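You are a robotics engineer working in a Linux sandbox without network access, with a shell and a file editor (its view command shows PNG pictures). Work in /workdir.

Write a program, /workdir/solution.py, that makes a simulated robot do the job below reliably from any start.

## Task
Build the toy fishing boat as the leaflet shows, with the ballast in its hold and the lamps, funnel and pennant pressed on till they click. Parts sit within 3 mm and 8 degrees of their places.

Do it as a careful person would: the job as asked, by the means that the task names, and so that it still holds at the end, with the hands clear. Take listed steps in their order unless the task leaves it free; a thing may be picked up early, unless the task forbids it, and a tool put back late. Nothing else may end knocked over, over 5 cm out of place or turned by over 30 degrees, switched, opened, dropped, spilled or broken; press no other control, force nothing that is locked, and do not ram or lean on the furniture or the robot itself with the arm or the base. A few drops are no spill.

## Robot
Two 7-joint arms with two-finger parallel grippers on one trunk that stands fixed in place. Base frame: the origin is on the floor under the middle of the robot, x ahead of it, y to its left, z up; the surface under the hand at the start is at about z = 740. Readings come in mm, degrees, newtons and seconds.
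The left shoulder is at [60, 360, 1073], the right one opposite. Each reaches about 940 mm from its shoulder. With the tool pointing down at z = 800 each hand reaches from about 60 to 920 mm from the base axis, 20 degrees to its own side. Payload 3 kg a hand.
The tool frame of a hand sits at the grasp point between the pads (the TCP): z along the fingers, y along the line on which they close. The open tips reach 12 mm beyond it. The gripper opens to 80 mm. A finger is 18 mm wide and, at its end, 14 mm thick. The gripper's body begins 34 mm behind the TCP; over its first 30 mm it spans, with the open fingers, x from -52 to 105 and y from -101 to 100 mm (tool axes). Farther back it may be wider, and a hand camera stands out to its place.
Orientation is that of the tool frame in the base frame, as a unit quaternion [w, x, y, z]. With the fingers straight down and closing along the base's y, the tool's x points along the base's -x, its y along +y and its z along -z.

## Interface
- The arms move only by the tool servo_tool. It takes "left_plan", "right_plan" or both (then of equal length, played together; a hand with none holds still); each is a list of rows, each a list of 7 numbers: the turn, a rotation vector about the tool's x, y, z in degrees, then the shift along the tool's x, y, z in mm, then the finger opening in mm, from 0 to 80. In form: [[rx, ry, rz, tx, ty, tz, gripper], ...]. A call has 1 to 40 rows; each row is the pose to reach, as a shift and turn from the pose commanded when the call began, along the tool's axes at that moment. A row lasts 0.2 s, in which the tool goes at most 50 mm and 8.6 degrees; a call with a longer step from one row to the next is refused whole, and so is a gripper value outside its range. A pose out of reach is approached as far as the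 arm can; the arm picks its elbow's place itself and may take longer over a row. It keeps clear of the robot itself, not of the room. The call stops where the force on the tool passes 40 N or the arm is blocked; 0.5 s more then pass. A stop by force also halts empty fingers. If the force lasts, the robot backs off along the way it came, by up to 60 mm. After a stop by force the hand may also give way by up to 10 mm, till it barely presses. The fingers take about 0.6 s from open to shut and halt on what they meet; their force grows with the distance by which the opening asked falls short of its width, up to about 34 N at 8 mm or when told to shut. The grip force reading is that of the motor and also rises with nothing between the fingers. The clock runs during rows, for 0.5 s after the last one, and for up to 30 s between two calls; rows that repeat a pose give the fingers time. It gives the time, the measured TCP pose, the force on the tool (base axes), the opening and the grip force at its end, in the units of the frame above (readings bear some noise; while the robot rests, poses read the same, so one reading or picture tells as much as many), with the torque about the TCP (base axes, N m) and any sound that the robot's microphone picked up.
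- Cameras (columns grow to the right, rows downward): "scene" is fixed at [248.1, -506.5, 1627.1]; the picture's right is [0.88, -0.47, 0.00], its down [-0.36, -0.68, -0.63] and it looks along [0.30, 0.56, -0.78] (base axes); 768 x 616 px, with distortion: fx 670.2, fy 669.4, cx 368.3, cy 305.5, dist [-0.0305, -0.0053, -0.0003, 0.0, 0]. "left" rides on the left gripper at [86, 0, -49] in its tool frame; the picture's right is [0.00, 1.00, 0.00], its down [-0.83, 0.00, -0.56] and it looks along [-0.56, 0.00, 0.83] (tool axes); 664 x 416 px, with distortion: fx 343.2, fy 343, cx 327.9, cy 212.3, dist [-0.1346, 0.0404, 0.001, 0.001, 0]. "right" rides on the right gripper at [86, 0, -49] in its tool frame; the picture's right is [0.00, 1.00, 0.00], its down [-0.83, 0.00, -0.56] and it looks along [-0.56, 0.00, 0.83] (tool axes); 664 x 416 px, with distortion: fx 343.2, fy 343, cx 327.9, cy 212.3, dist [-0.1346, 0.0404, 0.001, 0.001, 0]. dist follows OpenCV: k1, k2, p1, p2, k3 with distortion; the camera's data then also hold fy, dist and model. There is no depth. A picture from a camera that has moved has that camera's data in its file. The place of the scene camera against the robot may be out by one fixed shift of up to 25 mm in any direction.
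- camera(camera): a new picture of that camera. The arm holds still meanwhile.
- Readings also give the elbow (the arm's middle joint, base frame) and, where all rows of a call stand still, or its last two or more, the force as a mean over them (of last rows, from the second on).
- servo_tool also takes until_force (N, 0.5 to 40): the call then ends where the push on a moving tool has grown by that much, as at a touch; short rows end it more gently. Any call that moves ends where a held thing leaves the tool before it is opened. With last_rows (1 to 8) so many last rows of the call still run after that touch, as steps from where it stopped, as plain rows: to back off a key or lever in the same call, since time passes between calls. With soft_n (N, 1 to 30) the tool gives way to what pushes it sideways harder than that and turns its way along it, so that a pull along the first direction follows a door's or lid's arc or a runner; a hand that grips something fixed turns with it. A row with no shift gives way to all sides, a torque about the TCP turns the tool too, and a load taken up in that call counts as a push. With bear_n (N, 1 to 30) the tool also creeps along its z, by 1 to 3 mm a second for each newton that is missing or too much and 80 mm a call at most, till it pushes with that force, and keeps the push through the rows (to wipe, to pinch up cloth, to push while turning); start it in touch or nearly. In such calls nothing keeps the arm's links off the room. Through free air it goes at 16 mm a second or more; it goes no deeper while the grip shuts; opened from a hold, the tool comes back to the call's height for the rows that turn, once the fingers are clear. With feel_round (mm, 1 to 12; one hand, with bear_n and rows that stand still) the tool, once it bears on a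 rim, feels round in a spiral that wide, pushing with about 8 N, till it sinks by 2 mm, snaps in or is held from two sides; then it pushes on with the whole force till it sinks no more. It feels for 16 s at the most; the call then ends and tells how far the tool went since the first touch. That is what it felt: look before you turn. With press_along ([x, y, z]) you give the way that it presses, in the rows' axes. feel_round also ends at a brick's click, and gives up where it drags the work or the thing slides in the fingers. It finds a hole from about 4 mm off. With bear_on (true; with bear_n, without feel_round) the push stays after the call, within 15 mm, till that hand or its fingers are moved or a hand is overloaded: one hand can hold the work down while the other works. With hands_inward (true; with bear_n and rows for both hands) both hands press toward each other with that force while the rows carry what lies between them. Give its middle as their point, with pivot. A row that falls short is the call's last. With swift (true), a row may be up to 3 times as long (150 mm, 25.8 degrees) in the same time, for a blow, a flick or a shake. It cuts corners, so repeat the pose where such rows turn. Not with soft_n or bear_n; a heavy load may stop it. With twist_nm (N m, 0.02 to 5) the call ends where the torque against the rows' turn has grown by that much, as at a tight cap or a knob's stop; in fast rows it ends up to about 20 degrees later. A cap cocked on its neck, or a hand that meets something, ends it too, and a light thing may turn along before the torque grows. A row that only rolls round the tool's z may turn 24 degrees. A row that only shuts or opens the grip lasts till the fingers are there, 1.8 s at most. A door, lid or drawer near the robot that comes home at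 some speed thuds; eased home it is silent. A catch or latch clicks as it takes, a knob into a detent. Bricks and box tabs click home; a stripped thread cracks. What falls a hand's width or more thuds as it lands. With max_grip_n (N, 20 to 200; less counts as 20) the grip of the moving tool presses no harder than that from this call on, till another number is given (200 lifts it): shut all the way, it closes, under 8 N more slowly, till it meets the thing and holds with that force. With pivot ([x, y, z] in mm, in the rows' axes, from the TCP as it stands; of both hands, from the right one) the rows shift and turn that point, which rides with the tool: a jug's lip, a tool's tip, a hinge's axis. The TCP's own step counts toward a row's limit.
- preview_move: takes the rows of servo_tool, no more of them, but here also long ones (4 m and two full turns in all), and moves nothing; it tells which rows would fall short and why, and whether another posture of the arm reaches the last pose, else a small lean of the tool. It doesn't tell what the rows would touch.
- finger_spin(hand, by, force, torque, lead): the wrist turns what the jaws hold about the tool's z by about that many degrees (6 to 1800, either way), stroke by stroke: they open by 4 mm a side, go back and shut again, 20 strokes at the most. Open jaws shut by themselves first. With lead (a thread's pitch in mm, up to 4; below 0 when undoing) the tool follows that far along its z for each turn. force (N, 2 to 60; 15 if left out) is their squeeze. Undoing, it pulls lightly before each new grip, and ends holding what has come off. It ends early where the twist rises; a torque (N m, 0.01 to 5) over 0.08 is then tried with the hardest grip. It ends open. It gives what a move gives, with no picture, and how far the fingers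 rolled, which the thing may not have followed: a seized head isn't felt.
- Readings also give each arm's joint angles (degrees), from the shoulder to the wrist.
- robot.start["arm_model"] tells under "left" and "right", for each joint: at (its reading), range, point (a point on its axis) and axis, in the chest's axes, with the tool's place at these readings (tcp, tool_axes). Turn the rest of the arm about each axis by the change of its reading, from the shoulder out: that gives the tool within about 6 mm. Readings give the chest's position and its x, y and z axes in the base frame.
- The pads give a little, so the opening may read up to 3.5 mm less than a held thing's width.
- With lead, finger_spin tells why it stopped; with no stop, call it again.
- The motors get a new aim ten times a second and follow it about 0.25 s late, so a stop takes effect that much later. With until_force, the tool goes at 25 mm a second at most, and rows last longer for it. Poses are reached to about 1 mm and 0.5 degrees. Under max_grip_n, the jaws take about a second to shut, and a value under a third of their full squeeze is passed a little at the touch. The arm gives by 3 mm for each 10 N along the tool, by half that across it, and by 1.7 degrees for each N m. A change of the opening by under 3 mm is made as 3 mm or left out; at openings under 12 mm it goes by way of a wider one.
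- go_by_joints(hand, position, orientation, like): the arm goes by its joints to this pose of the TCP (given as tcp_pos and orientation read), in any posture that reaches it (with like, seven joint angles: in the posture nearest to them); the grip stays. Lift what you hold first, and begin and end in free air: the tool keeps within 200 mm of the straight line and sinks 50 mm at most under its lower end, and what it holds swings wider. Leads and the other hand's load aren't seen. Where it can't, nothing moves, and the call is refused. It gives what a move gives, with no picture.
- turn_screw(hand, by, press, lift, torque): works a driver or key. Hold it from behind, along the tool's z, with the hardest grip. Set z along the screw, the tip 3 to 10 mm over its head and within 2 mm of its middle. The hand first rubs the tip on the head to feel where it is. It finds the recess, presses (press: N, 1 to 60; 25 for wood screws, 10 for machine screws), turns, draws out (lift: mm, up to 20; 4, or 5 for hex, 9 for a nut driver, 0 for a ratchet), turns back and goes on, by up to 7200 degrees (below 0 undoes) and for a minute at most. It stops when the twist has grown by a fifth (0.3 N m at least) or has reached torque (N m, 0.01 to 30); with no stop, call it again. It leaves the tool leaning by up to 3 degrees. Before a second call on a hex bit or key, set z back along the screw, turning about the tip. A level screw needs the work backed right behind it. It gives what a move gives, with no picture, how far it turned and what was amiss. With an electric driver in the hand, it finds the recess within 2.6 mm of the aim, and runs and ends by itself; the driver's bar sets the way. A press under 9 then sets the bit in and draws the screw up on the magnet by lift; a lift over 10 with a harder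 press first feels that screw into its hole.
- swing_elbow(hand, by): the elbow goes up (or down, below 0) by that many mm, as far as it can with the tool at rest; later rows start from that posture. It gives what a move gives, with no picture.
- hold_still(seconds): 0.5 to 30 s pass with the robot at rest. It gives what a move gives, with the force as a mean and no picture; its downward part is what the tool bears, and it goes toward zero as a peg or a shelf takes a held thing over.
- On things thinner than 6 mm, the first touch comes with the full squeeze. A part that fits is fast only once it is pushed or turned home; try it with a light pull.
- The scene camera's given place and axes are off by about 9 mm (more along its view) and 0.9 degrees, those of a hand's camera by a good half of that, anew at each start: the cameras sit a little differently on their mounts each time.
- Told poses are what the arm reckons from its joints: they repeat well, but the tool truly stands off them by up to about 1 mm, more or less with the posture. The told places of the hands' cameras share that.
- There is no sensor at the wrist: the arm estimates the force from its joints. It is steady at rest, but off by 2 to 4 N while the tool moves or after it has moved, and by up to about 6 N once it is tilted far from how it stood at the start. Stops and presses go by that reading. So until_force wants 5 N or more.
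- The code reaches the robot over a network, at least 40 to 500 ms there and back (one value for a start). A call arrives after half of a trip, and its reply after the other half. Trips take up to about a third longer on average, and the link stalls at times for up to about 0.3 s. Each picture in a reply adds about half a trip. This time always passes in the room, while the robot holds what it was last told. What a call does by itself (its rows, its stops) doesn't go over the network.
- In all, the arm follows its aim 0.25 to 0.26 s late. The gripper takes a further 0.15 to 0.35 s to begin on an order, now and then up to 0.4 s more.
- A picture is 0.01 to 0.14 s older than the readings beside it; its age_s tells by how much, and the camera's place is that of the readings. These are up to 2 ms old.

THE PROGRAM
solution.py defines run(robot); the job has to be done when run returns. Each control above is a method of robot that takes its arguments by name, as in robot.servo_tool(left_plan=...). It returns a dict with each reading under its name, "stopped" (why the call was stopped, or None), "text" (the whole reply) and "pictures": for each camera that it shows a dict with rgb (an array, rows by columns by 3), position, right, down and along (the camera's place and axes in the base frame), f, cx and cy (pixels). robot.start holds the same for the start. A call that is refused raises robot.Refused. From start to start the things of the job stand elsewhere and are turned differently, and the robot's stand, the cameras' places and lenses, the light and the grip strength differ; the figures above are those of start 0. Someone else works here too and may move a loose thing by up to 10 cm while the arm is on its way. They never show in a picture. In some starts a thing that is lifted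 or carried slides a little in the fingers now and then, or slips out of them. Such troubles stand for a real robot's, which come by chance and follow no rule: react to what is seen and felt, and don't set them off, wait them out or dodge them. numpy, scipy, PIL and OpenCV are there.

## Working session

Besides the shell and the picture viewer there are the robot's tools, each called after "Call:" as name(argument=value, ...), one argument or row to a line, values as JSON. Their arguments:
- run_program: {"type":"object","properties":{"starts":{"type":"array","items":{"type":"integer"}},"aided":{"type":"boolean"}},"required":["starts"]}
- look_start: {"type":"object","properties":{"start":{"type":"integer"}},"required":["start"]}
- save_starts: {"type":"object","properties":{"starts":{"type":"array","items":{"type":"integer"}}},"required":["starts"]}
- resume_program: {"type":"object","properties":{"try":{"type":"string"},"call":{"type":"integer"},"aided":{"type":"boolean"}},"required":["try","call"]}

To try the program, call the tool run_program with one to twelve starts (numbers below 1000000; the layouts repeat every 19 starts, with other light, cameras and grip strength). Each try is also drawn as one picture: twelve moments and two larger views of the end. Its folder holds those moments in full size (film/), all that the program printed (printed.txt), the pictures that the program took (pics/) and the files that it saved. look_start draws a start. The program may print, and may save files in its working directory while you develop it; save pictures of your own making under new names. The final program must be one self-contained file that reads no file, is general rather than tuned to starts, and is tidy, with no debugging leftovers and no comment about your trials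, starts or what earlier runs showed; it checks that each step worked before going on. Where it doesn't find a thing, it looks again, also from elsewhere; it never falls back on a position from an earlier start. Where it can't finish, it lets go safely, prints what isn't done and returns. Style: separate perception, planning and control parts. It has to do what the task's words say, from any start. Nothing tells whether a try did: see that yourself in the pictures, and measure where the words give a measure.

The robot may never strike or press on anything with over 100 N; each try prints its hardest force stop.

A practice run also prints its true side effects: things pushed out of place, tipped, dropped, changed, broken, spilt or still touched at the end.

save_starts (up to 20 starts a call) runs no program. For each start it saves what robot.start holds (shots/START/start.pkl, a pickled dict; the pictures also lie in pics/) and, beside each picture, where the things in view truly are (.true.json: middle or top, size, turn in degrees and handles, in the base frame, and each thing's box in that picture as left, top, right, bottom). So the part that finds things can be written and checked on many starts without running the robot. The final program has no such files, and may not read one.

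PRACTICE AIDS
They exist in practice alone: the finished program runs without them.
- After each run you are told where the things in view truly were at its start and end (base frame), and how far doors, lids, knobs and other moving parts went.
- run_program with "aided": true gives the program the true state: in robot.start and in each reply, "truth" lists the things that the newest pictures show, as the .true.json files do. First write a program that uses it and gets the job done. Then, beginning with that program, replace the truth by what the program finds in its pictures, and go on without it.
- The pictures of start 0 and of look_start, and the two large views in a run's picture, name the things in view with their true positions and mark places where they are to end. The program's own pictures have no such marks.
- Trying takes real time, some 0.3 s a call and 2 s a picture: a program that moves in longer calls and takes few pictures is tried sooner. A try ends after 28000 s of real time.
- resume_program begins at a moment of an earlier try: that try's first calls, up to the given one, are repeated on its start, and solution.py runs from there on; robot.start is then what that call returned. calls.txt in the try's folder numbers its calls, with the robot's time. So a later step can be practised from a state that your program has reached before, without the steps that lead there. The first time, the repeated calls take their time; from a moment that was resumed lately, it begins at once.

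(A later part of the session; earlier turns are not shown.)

```bash
cd /workdir && wc -l src/*.py && cat src/4_planning.py
```

```text
  237 src/1_geometry.py
  245 src/2_kit.py
  543 src/3_perception.py
  472 src/4_planning.py
  108 src/5_control.py
  298 src/6_job.py
 1903 total
# ======================================================================================
# Planning
# ======================================================================================

SIDES = {'left': 1, 'right': -1}
LOOK_HEIGHTS = (105.0, 35.0)    # how far from a part the hand stops to look at it
GAPS = (14.0, 8.0, 3.6)         # how much wider than a part the fingers open, if there is room
# Where to try for a seat, one after another, along the tool's x and y. The camera tells x less well.
PECKS = ((0, 0), (0, 0), (0.8, 0), (-0.8, 0), (0, 0.7), (0, -0.7), (1.6, 0), (-1.6, 0),
         (0.9, 0.8), (-0.9, -0.8), (0.9, -0.8), (-0.9, 0.8), (2.4, 0), (-2.4, 0))


class Kinematics:
    """One arm's joints, from the robot's model of it."""

    def __init__(self, model, chest):
        self.at, self.limits = np.array(model['at']), np.array(model['range']).T
        self.points, self.axes = apply(chest, model['point']), unit(np.array(model['axis']) @ chest[:3, :3].T)
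        self.tool = chest @ pose(model['tcp'], np.array(model['tool_axes']).T)
        self.natural = np.array([0.0, 10, 0, 115, 0, 60, -45])

    def forward(self, joints):
        """For each row of joint angles: the tool's pose, and each joint's point and axis."""
        frames, points, axes = np.tile(np.eye(4), (len(joints), 1, 1)), [], []
        for point, axis, angles in zip(self.points, self.axes, np.radians(joints - self.at).T[..., None, None]):
            points.append(frames[:, :3, :3] @ point + frames[:, :3, 3]), axes.append(frames[:, :3, :3] @ axis)
            screw = np.zeros((4, 4))
            screw[:3, :3] = [[0, -axis[2], axis[1]], [axis[2], 0, -axis[0]], [-axis[1], axis[0], 0]]
            screw[:3, 3] = -screw[:3, :3] @ point
            frames = frames @ (np.eye(4) + np.sin(angles) * screw + (1 - np.cos(angles)) * (screw @ screw))
        return frames @ self.tool, np.stack(points, 1), np.stack(axes, 1)

    def step(self, joints, goals, eagerness):
        """Joint angles nearer to the goals, and how far off they were."""
        tools, points, axes = self.forward(joints)
        error = np.c_[(goals[:, :3, 3] - tools[:, :3, 3]) / 5, turn_of(goals[:, :3, :3] @ tools[:, :3, :3].swapaxes(1, 2))]
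        levers = np.concatenate([np.radians(np.cross(axes, tools[:, None, :3, 3] - points)) / 5, axes], 2)
        eager = levers * eagerness[:, None]
        change = (eager @ np.linalg.solve(levers.swapaxes(1, 2) @ eager + 0.002 * np.eye(6), error[..., None]))[..., 0]
        return joints + change / np.maximum(1, abs(change[:, :6]).max(1, keepdims=True) / 25), norm(error, axis=1)

    def strain(self, joints):
        """A cost for being near the joints' limits, the stretched arm and the straight wrist; inf beyond them."""
        low, high = np.maximum(self.limits[0] + 5, [-999, -999, -999, 16, -999, 14, -999]), self.limits[1] - 5
        room = np.minimum(joints - low, high - joints)
        return np.where(room.min(1) > 0, (np.maximum(1 - room / [20, 15, 20, 25, 30, 15, 25], 0) ** 2).sum(1) * 4, np.inf)

    def solve(self, goals):
        """Natural postures for the tool's poses, and their strain."""
        joints = np.tile(self.natural, (len(goals), 1))
        for _ in range(20):
            joints, error = self.step(joints, goals, np.array([1, 1, 0.5, 1, 1, 1, 20]))
            joints[:, 3:] = np.clip(joints[:, 3:], [8, -170, 5, -999], [178, 170, 180, 999])
        joints[:, 6] = self.natural[6] + wrap(joints[:, 6] - self.natural[6])
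        return joints, np.where(error < 0.5, self.strain(joints), np.inf)

    def follow(self, path, joints):
        """The postures that the arm goes through on a path, and the greatest strain on it."""
        postures, joints, worst = [], np.array([joints], float), 0
        for tool in path:
            for _ in range(3):
                joints, error = self.step(joints, tool[None], np.array([1, 1, 1, 1, 1, 1, 2]))
            postures.append(joints[0])
            worst = max(worst, error[0])
        postures = np.array(postures)
        return postures, self.strain(postures[len(path) // 4:]).max() if worst < 1 else np.inf

    def balls(self, joints):
        """Balls that cover forearm and wrist, as rows of middle and radius."""
        tools, points, axes = self.forward(joints)
        elbow, wrist, flange = points[:, 3], points[:, 5], tools[:, :3, 3] - 207 * tools[:, :3, 2]
        middles = [(elbow + share * (wrist - elbow), 62) for share in np.linspace(0, 1, 9)]
        middles += [(wrist + 30 * side * axes[:, 5], 58) for side in (-1, 1)] + [((wrist + flange) / 2, 52)]
        middles += [(tools[:, :3, 3] - back * tools[:, :3, 2], 50) for back in (125, 165, 207, 260)]
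        return np.vstack([np.c_[middle, np.full(len(middle), radius)] for middle, radius in middles])


def hand_boxes(shut, opened):
    """The hand's half at y > 0, its fingers swept between two openings: ranges of x, y and z, and room to keep."""
    a, b = shut / 2, opened / 2
    return np.array([(-9, 9, a, b + 14, 7, 12, 0.6), (-9, 9, a, b + 14, -8, 7, 0.8), (-9, 9, a + 2, b + 20, -18, -8, 1.2),
                     (-10, 10, a + 8, b + 26, -34, -18, 1.5), (-19, 19, -1, 101, -62, -34, 2.5),
                     (-22, 22, -1, 101, -105, -62, 3), (-32, 32, -1, 92, -147, -105, 5), (-52, -19, -1, 17, -80, -45, 3),
                     (20, 82, -1, 6, -95, -66, 4), (73, 96, -1, 15, -80, -48.5, 3), (96, 106, -1, 15, -74, -59, 4)])


class Surroundings:
    """Tells how much room there is between the robot and a cloud of obstacles over the table."""
    PLENTY = 25.0

    def __init__(self, obstacles, caution=1.0):
        self.points, self.extra, self.caution = obstacles[:, :3], obstacles[:, 3] * caution, caution
        self.tree = cKDTree(self.points)

    def for_hand(self, tool, shut, opened):
        """The room of each of the hand's boxes."""
        boxes = hand_boxes(shut, opened)
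        middles, halves = (boxes[:, 1:6:2] + boxes[:, 0:6:2]) / 2, (boxes[:, 1:6:2] - boxes[:, 0:6:2]) / 2
        near = np.array(self.tree.query_ball_point(apply(tool, (0, 0, -70)), 150, return_sorted=False), int)
        local = (self.points[near] - tool[:3, 3]) @ tool[:3, :3]
        local[:, 1] = abs(local[:, 1])
        close = (local[:, 2] < 12 + self.PLENTY) & (local[:, 0] > -85) & ((local[:, 1] < 50) | (abs(local[:, 0]) < 60))
        gaps = norm(np.maximum(abs(local[close, None] - middles) - halves, 0), axis=2) - self.extra[near[close], None]
        up = np.array([tool[2, 0], -abs(tool[2, 1]), tool[2, 2]])
        heights = tool[2, 3] + middles @ up - halves @ abs(up) - TABLE_Z
        return np.minimum((gaps - boxes[:, 6]).min(0, initial=self.PLENTY), heights - boxes[:, 6])

    def for_balls(self, balls):
        distances, nearest = self.tree.query(balls[:, :3], distance_upper_bound=balls[:, 3].max() + 2 * self.PLENTY)
        gaps = np.minimum(distances - np.r_[self.extra, 0][nearest], balls[:, 2] - TABLE_Z) - balls[:, 3]
        return gaps.min(initial=self.PLENTY)


@dataclass(eq=False)
class Move:
    """One pick and put."""
    side: str
    part: Part
    grip: Grip
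    span: float                 # the part's width between the fingers before they turn it
    hold: np.ndarray            # the part's pose in the tool's frame
    start: np.ndarray           # the part's poses before and after
    cost: float
    goal: np.ndarray = None
    final: bool = False
    gripped: np.ndarray = None  # the hold as it was when the fingers shut

    @property
    def pick(self):
        return self.start @ inv(self.hold)

    @property
    def put(self):
        return self.goal @ inv(self.hold)

    def over(self, height, offset=(0, 0)):
        """The tool's pose with the part so far from its goal along its own z, and offset along the tool's x and y."""
        return self.goal @ pose(height * UP) @ inv(self.hold) @ pose((*offset, 0))

    @property
    def carry(self):
        """The tool's poses between which the part is carried."""
        return (raised(self.pick, 34 if self.part.name == 'mast' else 20),
                self.over(self.part.lead + 22) if self.final else raised(self.put, 20))

    @property
    def load(self):
        return apply(self.hold, self.part.shape.cloud[::7])

    @property
    def approach(self):
        """Poses that the hand passes near the pick, or near the put once that is chosen: the nearest first."""
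        if self.goal is None:
            return [backed(self.pick, distance) for distance in (0, 12, 35, 70, LOOK_HEIGHTS[0])]
        heights = np.linspace(0, 50 + self.part.lead * self.final, 5)
        return [backed(self.put, distance) for distance in (0, 20, 50)] + [raised(self.put, h) for h in heights[1:]]


def elbow_swing(joints):
    """How far the elbow is swung out of the upright plane through shoulder and wrist, as a sine."""
    return abs(np.sin(np.radians(joints[..., 1])) * np.sin(np.radians(joints[..., 2])))


def backed(tool, distance):
    return tool @ pose((0, 0, -distance))


def upright(placed):
    return bool(placed[2, 2] > 0.85)


def differs(part, a, b):
    """Whether two poses of a part are so far apart that a plan for one won't do for the other."""
    shift = norm(apply(a, part.shape.middle) - apply(b, part.shape.middle))
    return shift > 8 or norm(turn_of(a @ inv(b))) > 10


def centred(hold, grip):
    """The hold once the fingers have pushed the part to their middle."""
    return pose((0, -apply(hold, grip.point)[1], 0)) @ hold


def looking_at(point, yaw, tilt, distance):
    """The tool's pose from which its camera sees a point straight ahead."""
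    return pose(point, aim(yaw, tilt)) @ pose(-apply(CAMERA_MOUNT, (0, 0, distance)))


def closing_lines(grip, placed, fine):
    """The lines on which the fingers may shut at a grip, both ways round, if they are level enough."""
    axis = placed[:3, :3] @ (grip.across or grip.around)
    if grip.across:
        lines = [axis, -axis]
    else:
        first = placed[:3, 0] if abs(axis[2]) > 0.99 else unit(np.cross(axis, UP))
        lines = [turn(angle * axis) @ first for angle in np.arange(0, 360, 7.5 if fine else 15)]
    return [line for line in lines if abs(line[2]) < 0.65]


def picks(part, placed, tilts, skews=(0,), rises=(0,), fine=False):
    """The ways to take a part where it rests. Fingers that come askew turn it a little as they shut."""
    bottom = max(apply(placed, part.shape.corners)[:, 2].min(), TABLE_Z)
    for rank, grip in enumerate(part.grips):
        point, lines = apply(placed, grip.point), closing_lines(grip, placed, fine)
        floors = [(UP, point[2] - bottom)] + [(placed[:3, 2], grip.point[2] - grip.floor)] * upright(placed)
        all_round = not grip.across and abs(placed[2, :3] @ grip.around) > 0.9
        for line, tilt, skew, rise in product(lines, tilts, (0,) if all_round else skews, rises):
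            up = unit(UP - line * line[2])
            axes = np.array([np.cross(up, line), line, -up]).T @ rot('y', tilt)
            tips = (9, (grip.width + GAPS[1]) / 2 + 14, 12)
            lift = rise + max(0, *((1.5 + abs(normal @ axes) @ tips - room) / (normal @ up) for normal, room in floors))
            skew /= 2 if grip.across else 1
            if lift * abs(up @ axes[:, 2]) < 10 and lift * abs(up @ axes[:, 0]) < 7.2:
                start = pose(point, rot('z', skew)) @ pose(-point) @ placed
                hold = inv(pose(point + lift * up, axes)) @ placed
                span = (grip.width + 18 * np.sin(np.radians(abs(skew)))) / np.cos(np.radians(skew))
                cost = 0.3 * rank + 5 * abs(line[2]) + abs(skew) / 8 + rise / 3
                yield from ((Move(side, part, grip, span, hold, start, cost), tilt) for side in SIDES)


def split(tool):
    """A tool pose as place, lean from straight down (a rotation vector) and yaw."""
    lean = unit(np.cross(-UP, tool[:3, 2])) * angle_between(-UP, tool[:3, 2])
    return np.r_[tool[:3, 3], lean, heading((turn(-lean) @ tool[:3, :3] @ DOWN)[:, 0])]


def through(stations, step=30.0):
    """Tool poses along straight legs between stations, which are given as split() gives them."""
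    path = []
    for a, b in zip(stations, stations[1:]):
        rows = int(np.ceil(max(norm((b - a)[:3]) / step, (norm((b - a)[3:6]) + abs(b[6] - a[6])) / 7)))
        path += [pose(v[:3], turn(v[3:6]) @ aim(v[6])) for v in np.linspace(a, b, rows + 1)[1:]]
    return path


def ways(first, last, shoulder, low):
    """Lists of stations between two, the lowest first. Low ways keep near the table till they have to climb."""
    def station(place, height, turned):
        return np.r_[place[:2], height, turned[3:]]

    top, distance = max(first[2], last[2]), norm((first - last)[:2])
    for rise, stop in product((0, 25), (80, 130, 190)) if low and last[2] > first[2] + 25 else ():
        foot = last + (first - last) * min(stop / max(distance, 1), 1)
        yield [first, station(first, first[2] + rise, first), station(foot, first[2] + rise, last),
               station(foot, top + rise, last), station(last, top + rise, last), last]
    for rise, pull in ((0, 0), (20, 0), (40, 0), (70, 0), (35, 70), (110, 0), (80, 130), (150, 70), (200, 150)):
        tops = [station(end[:2] + pull * unit(shoulder[:2] - end[:2]), top + rise, end) for end in (first, last)]
        yield [first] + tops + [last]
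    for height, pull in product(np.arange(min(first[2], last[2]), top - 20, 45), (0, 90)):
        yield [first] + [station(end[:2] + pull * unit(shoulder[:2] - end[:2]), height, end) for end in (first, last)] + [last]


class Planner:
    """Chooses how to move a part, and the hand's way through the air."""

    def __init__(self, kinematics, scene):
        self.kinematics, self.scene = kinematics, scene
        self.failures = []      # the parts, sides and tool poses of picks and puts that have not worked

    @staticmethod
    def parking(side):
        return pose((420, 430 * SIDES[side], 1180), aim(0))

    @staticmethod
    def twisted(joints):
        return elbow_swing(joints) > 0.2 or abs(joints[2]) > 50 or abs(joints[4]) > 110 or joints[5] < 5

    @staticmethod
    def overlooks(side):
        """Tool poses from which the camera sees this side's half of the table."""
        places = {'left': ((430, 350), (690, 350), (670, 130), (430, 110)),
                  'right': ((430, -280), (690, -280), (660, -60), (430, -20))}
        return [pose((x, y, 1070), aim(0, 15)) for x, y in places[side]]

    def hull_views(self, side):
        return self.reachable(side, [looking_at(self.scene.hull[:3, 3], yaw * SIDES[side], tilt, 250)
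                                     for yaw, tilt in ((45, -10), (-90, 0), (-170, 30))], np.inf)

    def views_around(self, side, point):
        """A few tool poses from which the camera sees the table around a point."""
        return self.reachable(side, [looking_at(np.r_[point[:2], TABLE_Z], yaw, tilt, 330)
                                     for tilt, yaw in product((25, 5, -15), (0, -60, 60, -120, 120))], 5)[:3]

    def reachable(self, side, tools, most_strain):
        room, strains = self.surroundings(side), self.kinematics[side].solve(np.array(tools))[1]
        return [tool for tool, strain in zip(tools, strains) if strain < most_strain and room.for_hand(tool, 0, 80).min() > 15]

    def surroundings(self, side, without=None, caution=1.0):
        other = self.parking('left' if side == 'right' else 'right')
        hand = list(product(range(-50, 110, 30), range(-100, 101, 25), range(-300, 20, 30)))
        hand = np.c_[apply(other, hand), np.full(len(hand), 15)]
        return Surroundings(np.r_[self.scene.obstacles(without), hand], caution)

    def next_move(self, part):
        """The move that fits the part, or else the first of those that make that possible."""
        for caution in (1.0, 0.3):
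            rooms = {side: self.surroundings(side, part.shape, caution) for side in SIDES}
            move = self.first_move(part, self.scene.loose[part], rooms)
            if move:
                return move
        return None

    def first_move(self, part, placed, rooms, may_shift=True):
        """Fits an upright part and stands up a lying one; shifts it first where that is much the easier way."""
        best = self.completed(self.fittings(part, placed, rooms) if upright(placed) else self.erections(part, placed, rooms), rooms)
        if may_shift and (best is None or best.cost > (10 if upright(placed) else 18)):
            shift = self.completed(self.shifts(part, placed, rooms), rooms)
            if shift and (best is None or shift.cost < best.cost):
                return shift
        return best

    def completed(self, moves, rooms):
        """The best of the first few moves, with the cost of what has to follow it."""
        best = None
        for move in islice(moves, 8):
            if best and best.cost < move.cost + (9 if upright(move.goal) else 15):
                break
            if not self.has_ways(move, rooms[move.side]):
                continue
            if move.final:
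                return move
            after = self.first_move(move.part, move.part.settled(move.goal), rooms, False)
            if after and (best is None or move.cost + after.cost + 2 < best.cost):
                best = replace(move, cost=move.cost + after.cost + 2)
        return best

    def has_ways(self, move, room):
        """Whether the hand can get from its parking place to the pick, and with the part to the put."""
        parking, (lifted, arrived) = self.parking(move.side), move.carry
        parked, picking = self.kinematics[move.side].solve(np.array([parking, lifted]))[0]
        return bool(self.route(move.side, parking, parked, backed(move.pick, LOOK_HEIGHTS[0]), move.span + GAPS[0], room=room)[0]
                    and self.route(move.side, lifted, picking, arrived, move.span, move.load, room)[0])

    def fittings(self, part, placed, rooms):
        yaws = np.arange(0, 360, 360 / (part.turns or 24))
        goals = [(self.scene.seat(part) @ pose(axes=rot('z', yaw)), 0) for yaw in yaws]
        moves = [replace(move, final=True, cost=move.cost + abs(tilt) / 9)
                 for move, tilt in picks(part, placed, (0, 12, -12, 24, -24), rises=(0, 3))]
        return self.cheapest(moves, lambda move: goals, rooms)

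    def erections(self, part, placed, rooms):
        """Moves that stand a lying part up: the fingers turn it, and it drops the last few degrees."""
        spots = self.spots(part, placed)

        def goals(move):
            erect = np.degrees(np.arctan2(move.hold[0, 2], -move.hold[2, 2]))
            tilts = [(erect - np.sign(erect) * short, short ** 2 / 90) for short in range(0, 21, 4)]
            return [(raised(on_table(part, aim(yaw, tilt) @ move.hold[:3, :3], spot), 1.5), cost + detour)
                    for (tilt, cost), (spot, detour), yaw in product(tilts, spots, range(0, 360, 30)) if -34 < tilt < 53]

        moves = [move for move, _ in picks(part, placed, (-33, -29, -24, 40, 46, 51)) if abs(move.hold[1, 2]) < 0.2]
        return self.cheapest(moves, goals, rooms)

    def shifts(self, part, placed, rooms):
        """Moves that lay a part, as it rests, where it is easier to reach. The mast stands only in its block."""
        goals = self.layings(part, placed)
        if rooms['left'].caution < 1:
            ways = picks(part, placed, range(-32, 50, 8), range(-30, 31, 6), (0, 3, 6), fine=True)
        else:
            ways = picks(part, placed, (0, 15, -15, 30, -30, 42), (0, -12, 12, -24, 24))
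        moves = [replace(move, cost=move.cost + abs(tilt) / 12) for move, tilt in ways]
        return self.cheapest([] if part.name == 'mast' and upright(placed) else moves, lambda move: goals, rooms)

    def layings(self, part, placed):
        """Poses on the table in which the part has about the same side up as now, each with a cost."""
        axes = part.settled(placed)[:3, :3]
        return [(on_table(part, rot('z', yaw) @ axes, spot), detour)
                for (spot, detour), yaw in product(self.spots(part, placed), range(0, 360, 45))]

    def way_out(self, move, tool):
        """A move that puts a held part back on the table."""
        rooms = {move.side: self.surroundings(move.side, caution=0.3)}
        moves = [replace(move, goal=goal, cost=cost, final=False) for goal, cost in self.layings(move.part, tool @ move.hold)]
        return next(self.cheapest(moves, None, rooms), None)

    def spots(self, part, placed):
        """A few free places on the table that are in easy reach, each with a cost."""
        grid = np.array(list(product(range(380, 640, 35), self.scene.hull[1, 3] + np.arange(-420, 421, 35))))
        room = cKDTree(self.scene.obstacles(part.shape)[::3, :2]).query(grid)[0] - norm(part.shape.corners[:, :2], axis=1).max()
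        ways = norm(grid - placed[:2, 3], axis=1) + norm(grid - self.scene.seat(part)[:2, 3], axis=1)
        costs = ways / 400 + np.maximum(130 - room, 0) / 30 + np.maximum(430 - grid[:, 0], 0) / 60
        costs, chosen = np.where(room > 35, costs, np.inf), []
        while len(chosen) < 4 and costs.min() < np.inf:
            chosen.append((grid[costs.argmin()], costs.min()))
            costs[norm(grid - chosen[-1][0], axis=1) < 110] = np.inf
        return [(spot, cost - chosen[0][1]) for spot, cost in chosen]

    def cheapest(self, moves, goals, rooms):
        """Whole moves that the arms can make, the cheapest first; picks are given their goals as they come up."""
        queue, order, expanded = [], count(), set()

        def enter(batch):
            for side, kinematics in self.kinematics.items():
                own = [move for move in batch if move.side == side]
                if own:
                    joints, strains = kinematics.solve(np.array([move.approach[i] for move in own for i in (0, -1)]))
                    for move, postures, strain in zip(own, joints.reshape(-1, 2, 7), strains.reshape(-1, 2) @ (0.7, 0.3)):
                        heappush(queue, (move.cost + strain + self.misgivings(move), next(order), move, postures))

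        enter(moves)
        while queue and queue[0][0] < np.inf:
            cost, _, move, postures = heappop(queue)
            spins = move.part.turns == 0 and upright(move.start)
            kind = (move.side, move.grip, tuple((move.hold[:3, 2] if spins else move.hold.ravel()).round(1)))
            if move.goal is None and kind in expanded:
                continue
            if postures is not None:
                heappush(queue, (cost + self.tightness(move, postures, rooms[move.side]), next(order), move, None))
            elif move.goal is None:
                expanded.add(kind)
                enter([replace(move, goal=goal, cost=cost + extra) for goal, extra in goals(move)])
            else:
                yield replace(move, cost=cost)

    def misgivings(self, move):
        """A cost for reaching across to the other arm's side, and for what has failed before."""
        tool = move.approach[0]
        failed = sum(part is move.part and side == move.side and norm((tool - other)[:3, 3]) < 15
                     and norm(turn_of(tool @ inv(other))) < 25 for part, side, other in self.failures)
        return max(-SIDES[move.side] * tool[1, 3] - 120, 0) / 50 + 2.5 * failed

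    def tightness(self, move, postures, room):
        """A cost for little room at the move's pick or put and on the way there; inf if there is none."""
        width, passed = move.grip.width, move.approach
        sunk = move.goal is not None and move.final and move.part.seat[2] < -10
        opened = move.span + (GAPS[2] if sunk or room.caution < 1 else GAPS[1])
        least = np.r_[room.for_hand(passed[0], width, opened), room.for_balls(self.kinematics[move.side].balls(postures))]
        least[-1] -= 8 * room.caution
        for tool in passed[1:]:
            if least.min() > 0:
                least[:-1] = np.minimum(least[:-1], room.for_hand(tool, width, opened))
        if least.min() > 0 and move.goal is None:
            own = Surroundings(np.c_[apply(move.start, move.part.shape.cloud), np.zeros(len(move.part.shape.cloud))])
            least = least * min(own.for_hand(tool, width + 3, opened).min() > 0 for tool in passed[:3])
        if least.min() <= 0:
            return np.inf
        return 3 * max(1 - least[1:4].min() / 4, 0) ** 2 + 4 * max(1 - least[4:].min() / 10, 0) ** 2

    def opening(self, move, tool, width):
        """How wide the fingers may open around the part, with the tool at this pose."""
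        room = self.surroundings(move.side, move.part.shape, 0.3)
        gap = next((gap for gap in GAPS if min(room.for_hand(backed(tool, distance), width, width + gap)[1:4].min()
                                               for distance in (0, 15, 35)) > gap / 10), GAPS[-1])
        return min(80.0, width + gap)

    def route(self, side, start, joints, goal, opening, load=None, room=None):
        """A path through the air, as low as leaves room, and whether the arm's posture stays easy on it.

        load is the points of a held part in the tool's frame.
        """
        kinematics, room, found = self.kinematics[side], room or self.surroundings(side), []

        def room_at(tool):
            least = room.for_hand(tool, 0, opening).min()
            return least if load is None else min(least, room.for_balls(np.c_[apply(tool, load), np.zeros(len(load))]))

        wanted = min(18 if load is None else 11, room_at(start) - 1, room_at(goal) - 1)
        first, last = split(start), split(goal)
        short_way = wrap(last[6] - first[6])
        for winding in (short_way, short_way - 360 * np.sign(short_way)):
            last[6] = first[6] + winding
            for stations in ways(first, last, kinematics.points[0], low=load is not None):
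                path = through(stations) or [goal]
                postures, strain = kinematics.follow(path, joints)
                if not kinematics.limits[0, 6] < postures[-1, 6] < kinematics.limits[1, 6]:
                    break
                least = min([room.for_balls(kinematics.balls(postures))] + [room_at(tool) for tool in path])
                easy = strain < np.inf and elbow_swing(postures).max() < 0.42
                if least >= wanted and easy:
                    return path, True
                if least > min(wanted, 3):
                    found.append((strain < np.inf, min(least, wanted), path, easy))
        return max(found, key=lambda option: option[:2])[2:] if found else (None, False)
```

```bash
cd /workdir && cat src/5_control.py src/6_job.py
```

```text
# ======================================================================================
# Control
# ======================================================================================

TOUCH = 7.0     # the force at which a guarded move ends


class Setback(Exception):
    """A step has not worked; its part is to be looked for and tried again."""


def line(start, goal, step):
    """Tool poses along the straight way to a goal."""
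    shift, swing = goal[:3, 3] - start[:3, 3], turn_of(goal @ inv(start))
    rows = int(np.ceil(max(norm(shift) / step, norm(swing) / min(7, step), 1)))
    return [pose(start[:3, 3] + share * shift, turn(share * swing) @ start[:3, :3])
            for share in np.arange(1, rows + 1) / rows]


class Arm:
    """One arm, with its gripper and its camera."""
    ROWS = 24

    def __init__(self, robot, side):
        self.robot, self.side, self.camera = robot, side, Camera()
        self.bias = np.zeros(3)     # the tool's place as pictures tell it, less its reading
        self.lag = np.zeros(3)      # the place that it is commanded to, less that where it is
        self.opening = 80.0
        self.held = None            # the move whose part is in the fingers
        self.clicked = False
        self.note(robot.start)

    @property
    def commanded(self):
        return pose(self.lag) @ self.tool

    def note(self, reply, aimed=None):
        w, x, y, z = reply[f'{self.side}_orientation']
        self.reading = np.array(reply[f'{self.side}_tcp_pos'], float)
        self.tool = pose(self.reading + self.bias, Rotation.from_quat([x, y, z, w]).as_matrix())
        self.joints = np.array(reply[f'{self.side}_joint angles'], float)
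        self.width, self.stopped = reply[f'{self.side}_width'], reply.get('stopped')
        short = np.zeros(3) if aimed is None or self.stopped else (aimed - self.tool)[:3, 3]
        self.lag = 0.7 * short * (norm(short) < 2)
        self.clicked |= any(word in row for row in reply.get('text', '').splitlines() if row.startswith('heard')
                            for word in ('snap', 'click'))

    def look(self):
        view = View(self.robot.camera(camera=self.side)['pictures'][self.side], self.camera, self.width)
        self.tool, self.bias = view.tool, view.tool[:3, 3] - self.reading
        return view

    def play(self, path, **options):
        """Takes the tool through the poses; tells whether it got to the last without a stop."""
        poses = [self.commanded] + path + path[-1:]
        for first in range(0, len(poses) - 1, self.ROWS):
            goals = np.array(poses[first + 1:first + 1 + self.ROWS])
            steps = inv(poses[first]) @ goals
            rows = np.c_[turn_of(steps), steps[:, :3, 3], np.full(len(steps), self.opening)]
            try:
                self.note(self.robot.servo_tool(**{f'{self.side}_plan': rows.tolist()}, **options), goals[-1])
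            except self.robot.Refused as refusal:
                raise Setback(f'a move was refused: {refusal}') from None
            if self.held and (self.width < self.held.grip.width - 4.5 or 'left the tool' in (self.stopped or '')):
                raise Setback('it has slipped out of the fingers')
            if self.stopped:
                return False
        return True

    def follow(self, path):
        """Goes along a path that is meant to be free."""
        if not self.play(path):
            raise Setback(f'the {self.side} arm was stopped: {self.stopped}')
        if norm(self.tool[:3, 3] - path[-1][:3, 3]) > 12:
            raise Setback(f'the {self.side} arm fell short')

    def move(self, goal, step=25.0):
        self.follow(line(self.tool, goal, step))

    def feel(self, path, force=TOUCH):
        """Goes along a path till the tool meets something; tells whether it did."""
        return not self.play(path, until_force=force)

    def feel_round(self, down):
        """Bears on a rim in this direction, and circles on it till the held part sinks."""
        self.play([self.commanded], bear_n=9, feel_round=3.5, press_along=(down @ self.tool[:3, :3]).tolist())

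    def set_opening(self, opening):
        self.opening = float(np.clip(opening, 0, 80))
        self.play([self.commanded])

    def raise_elbow(self):
        try:
            self.note(self.robot.swing_elbow(hand=self.side, by=150))
        except self.robot.Refused as refusal:
            raise Setback(f'the elbow would not rise: {refusal}') from None

    def reset_posture(self, joints):
        """Takes up a posture that leaves the tool where it is."""
        x, y, z, w = Rotation.from_matrix(self.tool[:3, :3]).as_quat()
        try:
            self.note(self.robot.go_by_joints(hand=self.side, position=self.reading.tolist(),
                                              orientation=[w, x, y, z], like=joints.tolist()))
        except self.robot.Refused:
            return False
        return True


# ======================================================================================
# The job
# ======================================================================================

class Builder:
    """Looks the table over, then fits one part after another."""
    TRIES = 9

    def __init__(self, robot):
        chest = pose(robot.start['chest position'], np.array(robot.start['chest axes']).T)
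        self.arms = {side: Arm(robot, side) for side in SIDES}
        self.parts, self.scene, self.last_seen = kit(), Scene(), {}
        self.planner = Planner({side: Kinematics(robot.start['arm_model'][side], chest) for side in SIDES}, self.scene)

    def build(self):
        """Does the job; gives the parts that are not on the boat."""
        self.survey()
        for part in self.parts:
            if not self.install(part):
                break
        for arm in self.arms.values():
            with suppress(Setback):
                self.park(arm)
        return [part for part in self.parts if part not in self.scene.fitted]

    # Getting about

    def travel(self, arm, goal, load=None):
        """Takes the hand through the air. Where its posture would get awkward, the arm stops to raise its elbow."""
        for stops_left in (2, 1, 0):
            if elbow_swing(arm.joints) > (0.25 if stops_left == 2 else 0.1):
                arm.raise_elbow()
            path, easy = self.planner.route(arm.side, arm.tool, arm.joints, goal, max(arm.opening, arm.width), load)
            if path is None:
                raise Setback('there is no free way')
            if easy or not stops_left or len(path) < 6:
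                return arm.follow(path)
            arm.follow(path[:len(path) // 2])

    def park(self, arm):
        parking = self.planner.parking(arm.side)
        if norm(arm.tool[:3, 3] - parking[:3, 3]) > 20:
            self.travel(arm, parking)
        if self.planner.twisted(arm.joints):
            arm.reset_posture(self.planner.kinematics[arm.side].solve(parking[None])[0][0])

    def ready(self, side):
        """The arm of this side, in a natural posture and with the other out of its way."""
        for arm in self.arms.values():
            if arm.side != side or self.planner.twisted(arm.joints):
                self.park(arm)
        return self.arms[side]

    # Looking

    def look_from(self, side, tools):
        """Views from those of the tool poses that can be reached."""
        arm, views = self.ready(side), []
        arm.opening = 80.0
        for tool in tools:
            with suppress(Setback):
                self.travel(arm, tool)
                views.append(arm.look())
        return views

    def overview(self):
        return [view for side in SIDES for view in self.look_from(side, self.planner.overlooks(side))]

    def survey(self):
        views = self.overview()
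        if not self.scene.find_hull(views):
            raise Setback('the hull is not to be seen')
        for side in reversed(SIDES):
            views += self.look_from(side, self.planner.hull_views(side))
        self.scene.calibrate(views)
        self.scene.take_stock(self.parts, views)

    def locate(self, part):
        """Looks for a loose part around the place where it last was, and then all over the table."""
        near = self.scene.loose.pop(part, self.last_seen.get(part))
        if near is not None:
            near = near[:3, 3]
            side = 'left' if near[1] > self.scene.hull[1, 3] / 2 else 'right'
            views = self.look_from(side, self.planner.views_around(side, near))
            seat = self.scene.seat(part)
            if not part.snaps and self.scene.confirm(part, seat, views_of(seat[:3, 3], views, [])):
                return
            if self.scene.find_fallen(part, views, around(near, 170)):
                return
        if not self.scene.find_fallen(part, self.overview(), Scene.AREA):
            raise Setback('it is not to be seen')

    # Handling

    def install(self, part):
        """Gets a part onto the boat, by as many moves as that takes; tells whether it is there."""
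        setbacks, doubtful = 0, part not in self.scene.loose
        for _ in range(2 * self.TRIES):
            try:
                if doubtful:
                    self.locate(part)
                doubtful = False
                if part not in self.scene.fitted:
                    self.advance(part)
            except Setback as setback:
                print(f'{part.name}: {setback}')
                setbacks, doubtful = setbacks + 1, True
            if part in self.scene.fitted or setbacks == self.TRIES:
                break
        return part in self.scene.fitted

    def advance(self, part):
        """Makes the part's next move; the hand is empty afterwards, whatever happens."""
        move = self.planner.next_move(part)
        if move is None:
            raise Setback('there is no way to take it')
        arm = self.ready(move.side)
        try:
            move = self.take(arm, move)
            if move:
                (self.fit if move.final else self.put_down)(arm, move)
        except Setback:
            self.planner.failures.append((part, move.side, move.put if arm.held else move.pick))
            if arm.held:
                self.get_rid(arm, arm.held)
            raise

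    def get_rid(self, arm, move):
        """Empties the hand after a setback: a part that is still in it goes back on the table."""
        self.last_seen[move.part] = arm.tool @ move.hold
        if arm.width > move.grip.width - 4.5:
            way_out = self.planner.way_out(move, arm.tool)
            try:
                arm.move(raised(arm.tool, 15), 4)
                return self.put_down(arm, way_out or replace(move, goal=move.start))
            except Setback:
                self.last_seen[move.part] = arm.tool @ move.hold
        arm.held = None
        arm.set_opening(move.span + GAPS[2])
        arm.play(line(arm.tool, raised(arm.tool, 40), 8))

    def sight(self, arm, move):
        """Looks at the part on the way down to it; gives the move as it now has to be, or None if it needs a new plan."""
        part, scene, views = move.part, self.scene, []
        planned = scene.loose[part]
        for height in LOOK_HEIGHTS:
            if views:
                arm.move(backed(move.pick, height))
            else:
                try:
                    self.travel(arm, backed(move.pick, height))
                except Setback:
                    self.park(arm)
                    self.travel(arm, backed(move.pick, height))
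            before = scene.loose[part]
            views.append(arm.look())
            scene.refresh(views[-1], part)
            if not scene.recognise(part, views):
                raise Setback('it is not where it was')
            move = replace(move, start=move.start @ inv(before) @ scene.loose[part])
            if differs(part, planned, scene.loose[part]):
                return None
        return move

    def take(self, arm, move):
        """Picks the part up; gives the move with the hold that it has, or None if it needs a new plan."""
        part = move.part
        arm.opening = self.planner.opening(move, move.pick, move.span)
        move = self.sight(arm, move)
        if move is None:
            return None
        far, near = backed(move.pick, LOOK_HEIGHTS[1] - 8), backed(move.pick, 6)
        arm.feel(line(arm.tool, far, 4) + line(far, near, 4) + line(near, move.pick, 1.5))
        if norm(arm.tool[:3, 3] - move.pick[:3, 3]) > 3:
            self.retreat(arm)
            raise Setback('the fingers met something on the way down')
        arm.set_opening(0)
        if arm.stopped:
            arm.opening = arm.width
            arm.move(raised(arm.tool, 2))
            arm.set_opening(0)
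        if not move.grip.width - 3.5 < arm.width < move.span + 2:
            arm.set_opening(move.span + GAPS[1])
            self.retreat(arm)
            raise Setback('the fingers did not shut on it')
        hold = centred(inv(arm.tool) @ move.start, move.grip)
        arm.held = move = replace(move, hold=hold, gripped=hold)
        del self.scene.loose[part]
        arm.move(move.carry[0], 6)
        return move

    def retreat(self, arm, distance=55):
        arm.follow(line(arm.tool, backed(arm.tool, 15), 5) + line(backed(arm.tool, 15), backed(arm.tool, distance), 20))

    def let_go(self, arm, move):
        arm.held, self.last_seen[move.part] = None, arm.tool @ move.hold
        arm.set_opening(self.planner.opening(move, arm.tool, arm.width + 0.6))
        self.retreat(arm)

    def check_hold(self, arm, move):
        """Looks at the held part; gives the move with its hold as seen, and the view."""
        view = arm.look()
        held = find_in_hand(move.part, move.gripped, view)
        if held.edges > 0.4:
            arm.held = move = replace(move, hold=held.pose)
        view.fingers += moved_solids(view.tool @ move.hold, move.part.shape.solids)
        return move, view

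    def put_down(self, arm, move):
        part = move.part
        self.travel(arm, move.carry[1], move.load)
        near = raised(move.put, 6)
        arm.feel(line(arm.tool, near, 4) + line(near, raised(move.put, -3), 1), 5)
        placed = arm.tool @ move.hold
        self.let_go(arm, move)
        self.scene.loose[part] = part.settled(placed)

    def align(self, arm, move, views):
        """Looks at the held part and at its seat; gives the move as it has to be."""
        move, view = self.check_hold(arm, move)
        views[1:] = [view]
        spin = inv(self.scene.seat(move.part)) @ move.goal
        if not self.scene.track_boat(views) and not move.part.on_mast:
            raise Setback('the boat is not where it was')
        if move.part.on_mast and not self.scene.track_mast(views[-1:]):
            raise Setback('the mast is not where it was')
        return replace(move, goal=self.scene.seat(move.part) @ spin)

    def insert(self, arm, move, offset):
        """Lowers the held part, and feels for the opening where it stands on a rim.

        Tells whether it got down, or so far onto its guide that it slides the rest of the way.
        """
        part, low = move.part, 3.5 + move.part.snaps
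        above = move.over(part.lead + 3, offset)
        arm.feel(line(arm.tool, above, 1.5) + line(above, move.over(-5, offset), 1.5))
        for _ in range(0 if part.on_mast else 3):
            height = self.height_over_seat(arm, move)
            if height > low:
                arm.feel_round(-move.goal[:3, 2])
            if self.height_over_seat(arm, move) > height - 1.5:
                break
        return self.height_over_seat(arm, move) < (low if part.snaps else max(low, part.lead / 2 - 2))

    def fit(self, arm, move):
        """Brings the held part to its seat, presses it home and lets go."""
        part, views = move.part, []
        self.travel(arm, move.carry[1], move.load)
        move = self.align(arm, move, views)
        arm.move(move.over(part.lead + 5), 12)
        arm.clicked = False
        for offset in PECKS if part.on_mast else (PECKS[0], PECKS[6], PECKS[7]):
            move = self.align(arm, move, views)
            if self.insert(arm, move, offset):
                break
            arm.move(raised(arm.tool, part.lead + 5 - self.height_over_seat(arm, move)), 4)
        else:
            raise Setback('it does not go onto its seat')
        for force in (18, 25, 32) if part.snaps else ():
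            if not arm.clicked:
                arm.feel(line(arm.tool, pose(-23 * move.goal[:3, 2]) @ arm.tool, 1.1), force)
        if part.snaps and not arm.clicked:
            raise Setback('it does not click')
        self.let_go(arm, move)
        if part.snaps:
            self.scene.note_fitted(part, move.goal)
        elif not self.scene.confirm(part, move.goal, [arm.look()]):
            raise Setback('it is not seen on its seat')
        if part.on_mast and part.turns:
            self.trim(arm, move)

    def trim(self, arm, move):
        """Sets the mast right by the pennant on it, till it is upright and the flag points to the bow."""
        scene, part = self.scene, move.part
        for _ in range(4):
            views = [arm.look()]
            scene.track_boat(views), scene.track_mast(views)
            move = replace(move, start=scene.seat(part), goal=scene.hull @ pose(scene.mast.seat) @ pose(part.seat))
            off = twist_of(inv(move.goal) @ move.start)
            if norm(off[:2]) < 1.8 and abs(off[5]) < 3.5:
                return
            arm.move(backed(move.pick, 45), 10)
            if not arm.feel(line(arm.tool, move.pick, 3)):
                arm.set_opening(0)
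                arm.feel(line(arm.tool, move.put, 1))
            self.let_go(arm, move)

    @staticmethod
    def height_over_seat(arm, move):
        return (inv(move.goal) @ arm.tool @ move.hold)[2, 3]


def run(robot):
    try:
        missing = [part.name for part in Builder(robot).build()]
    except Setback as setback:
        missing = [f'the whole boat ({setback})']
    print('Not done: ' + ', '.join(missing) if missing else 'The boat is built.')
```

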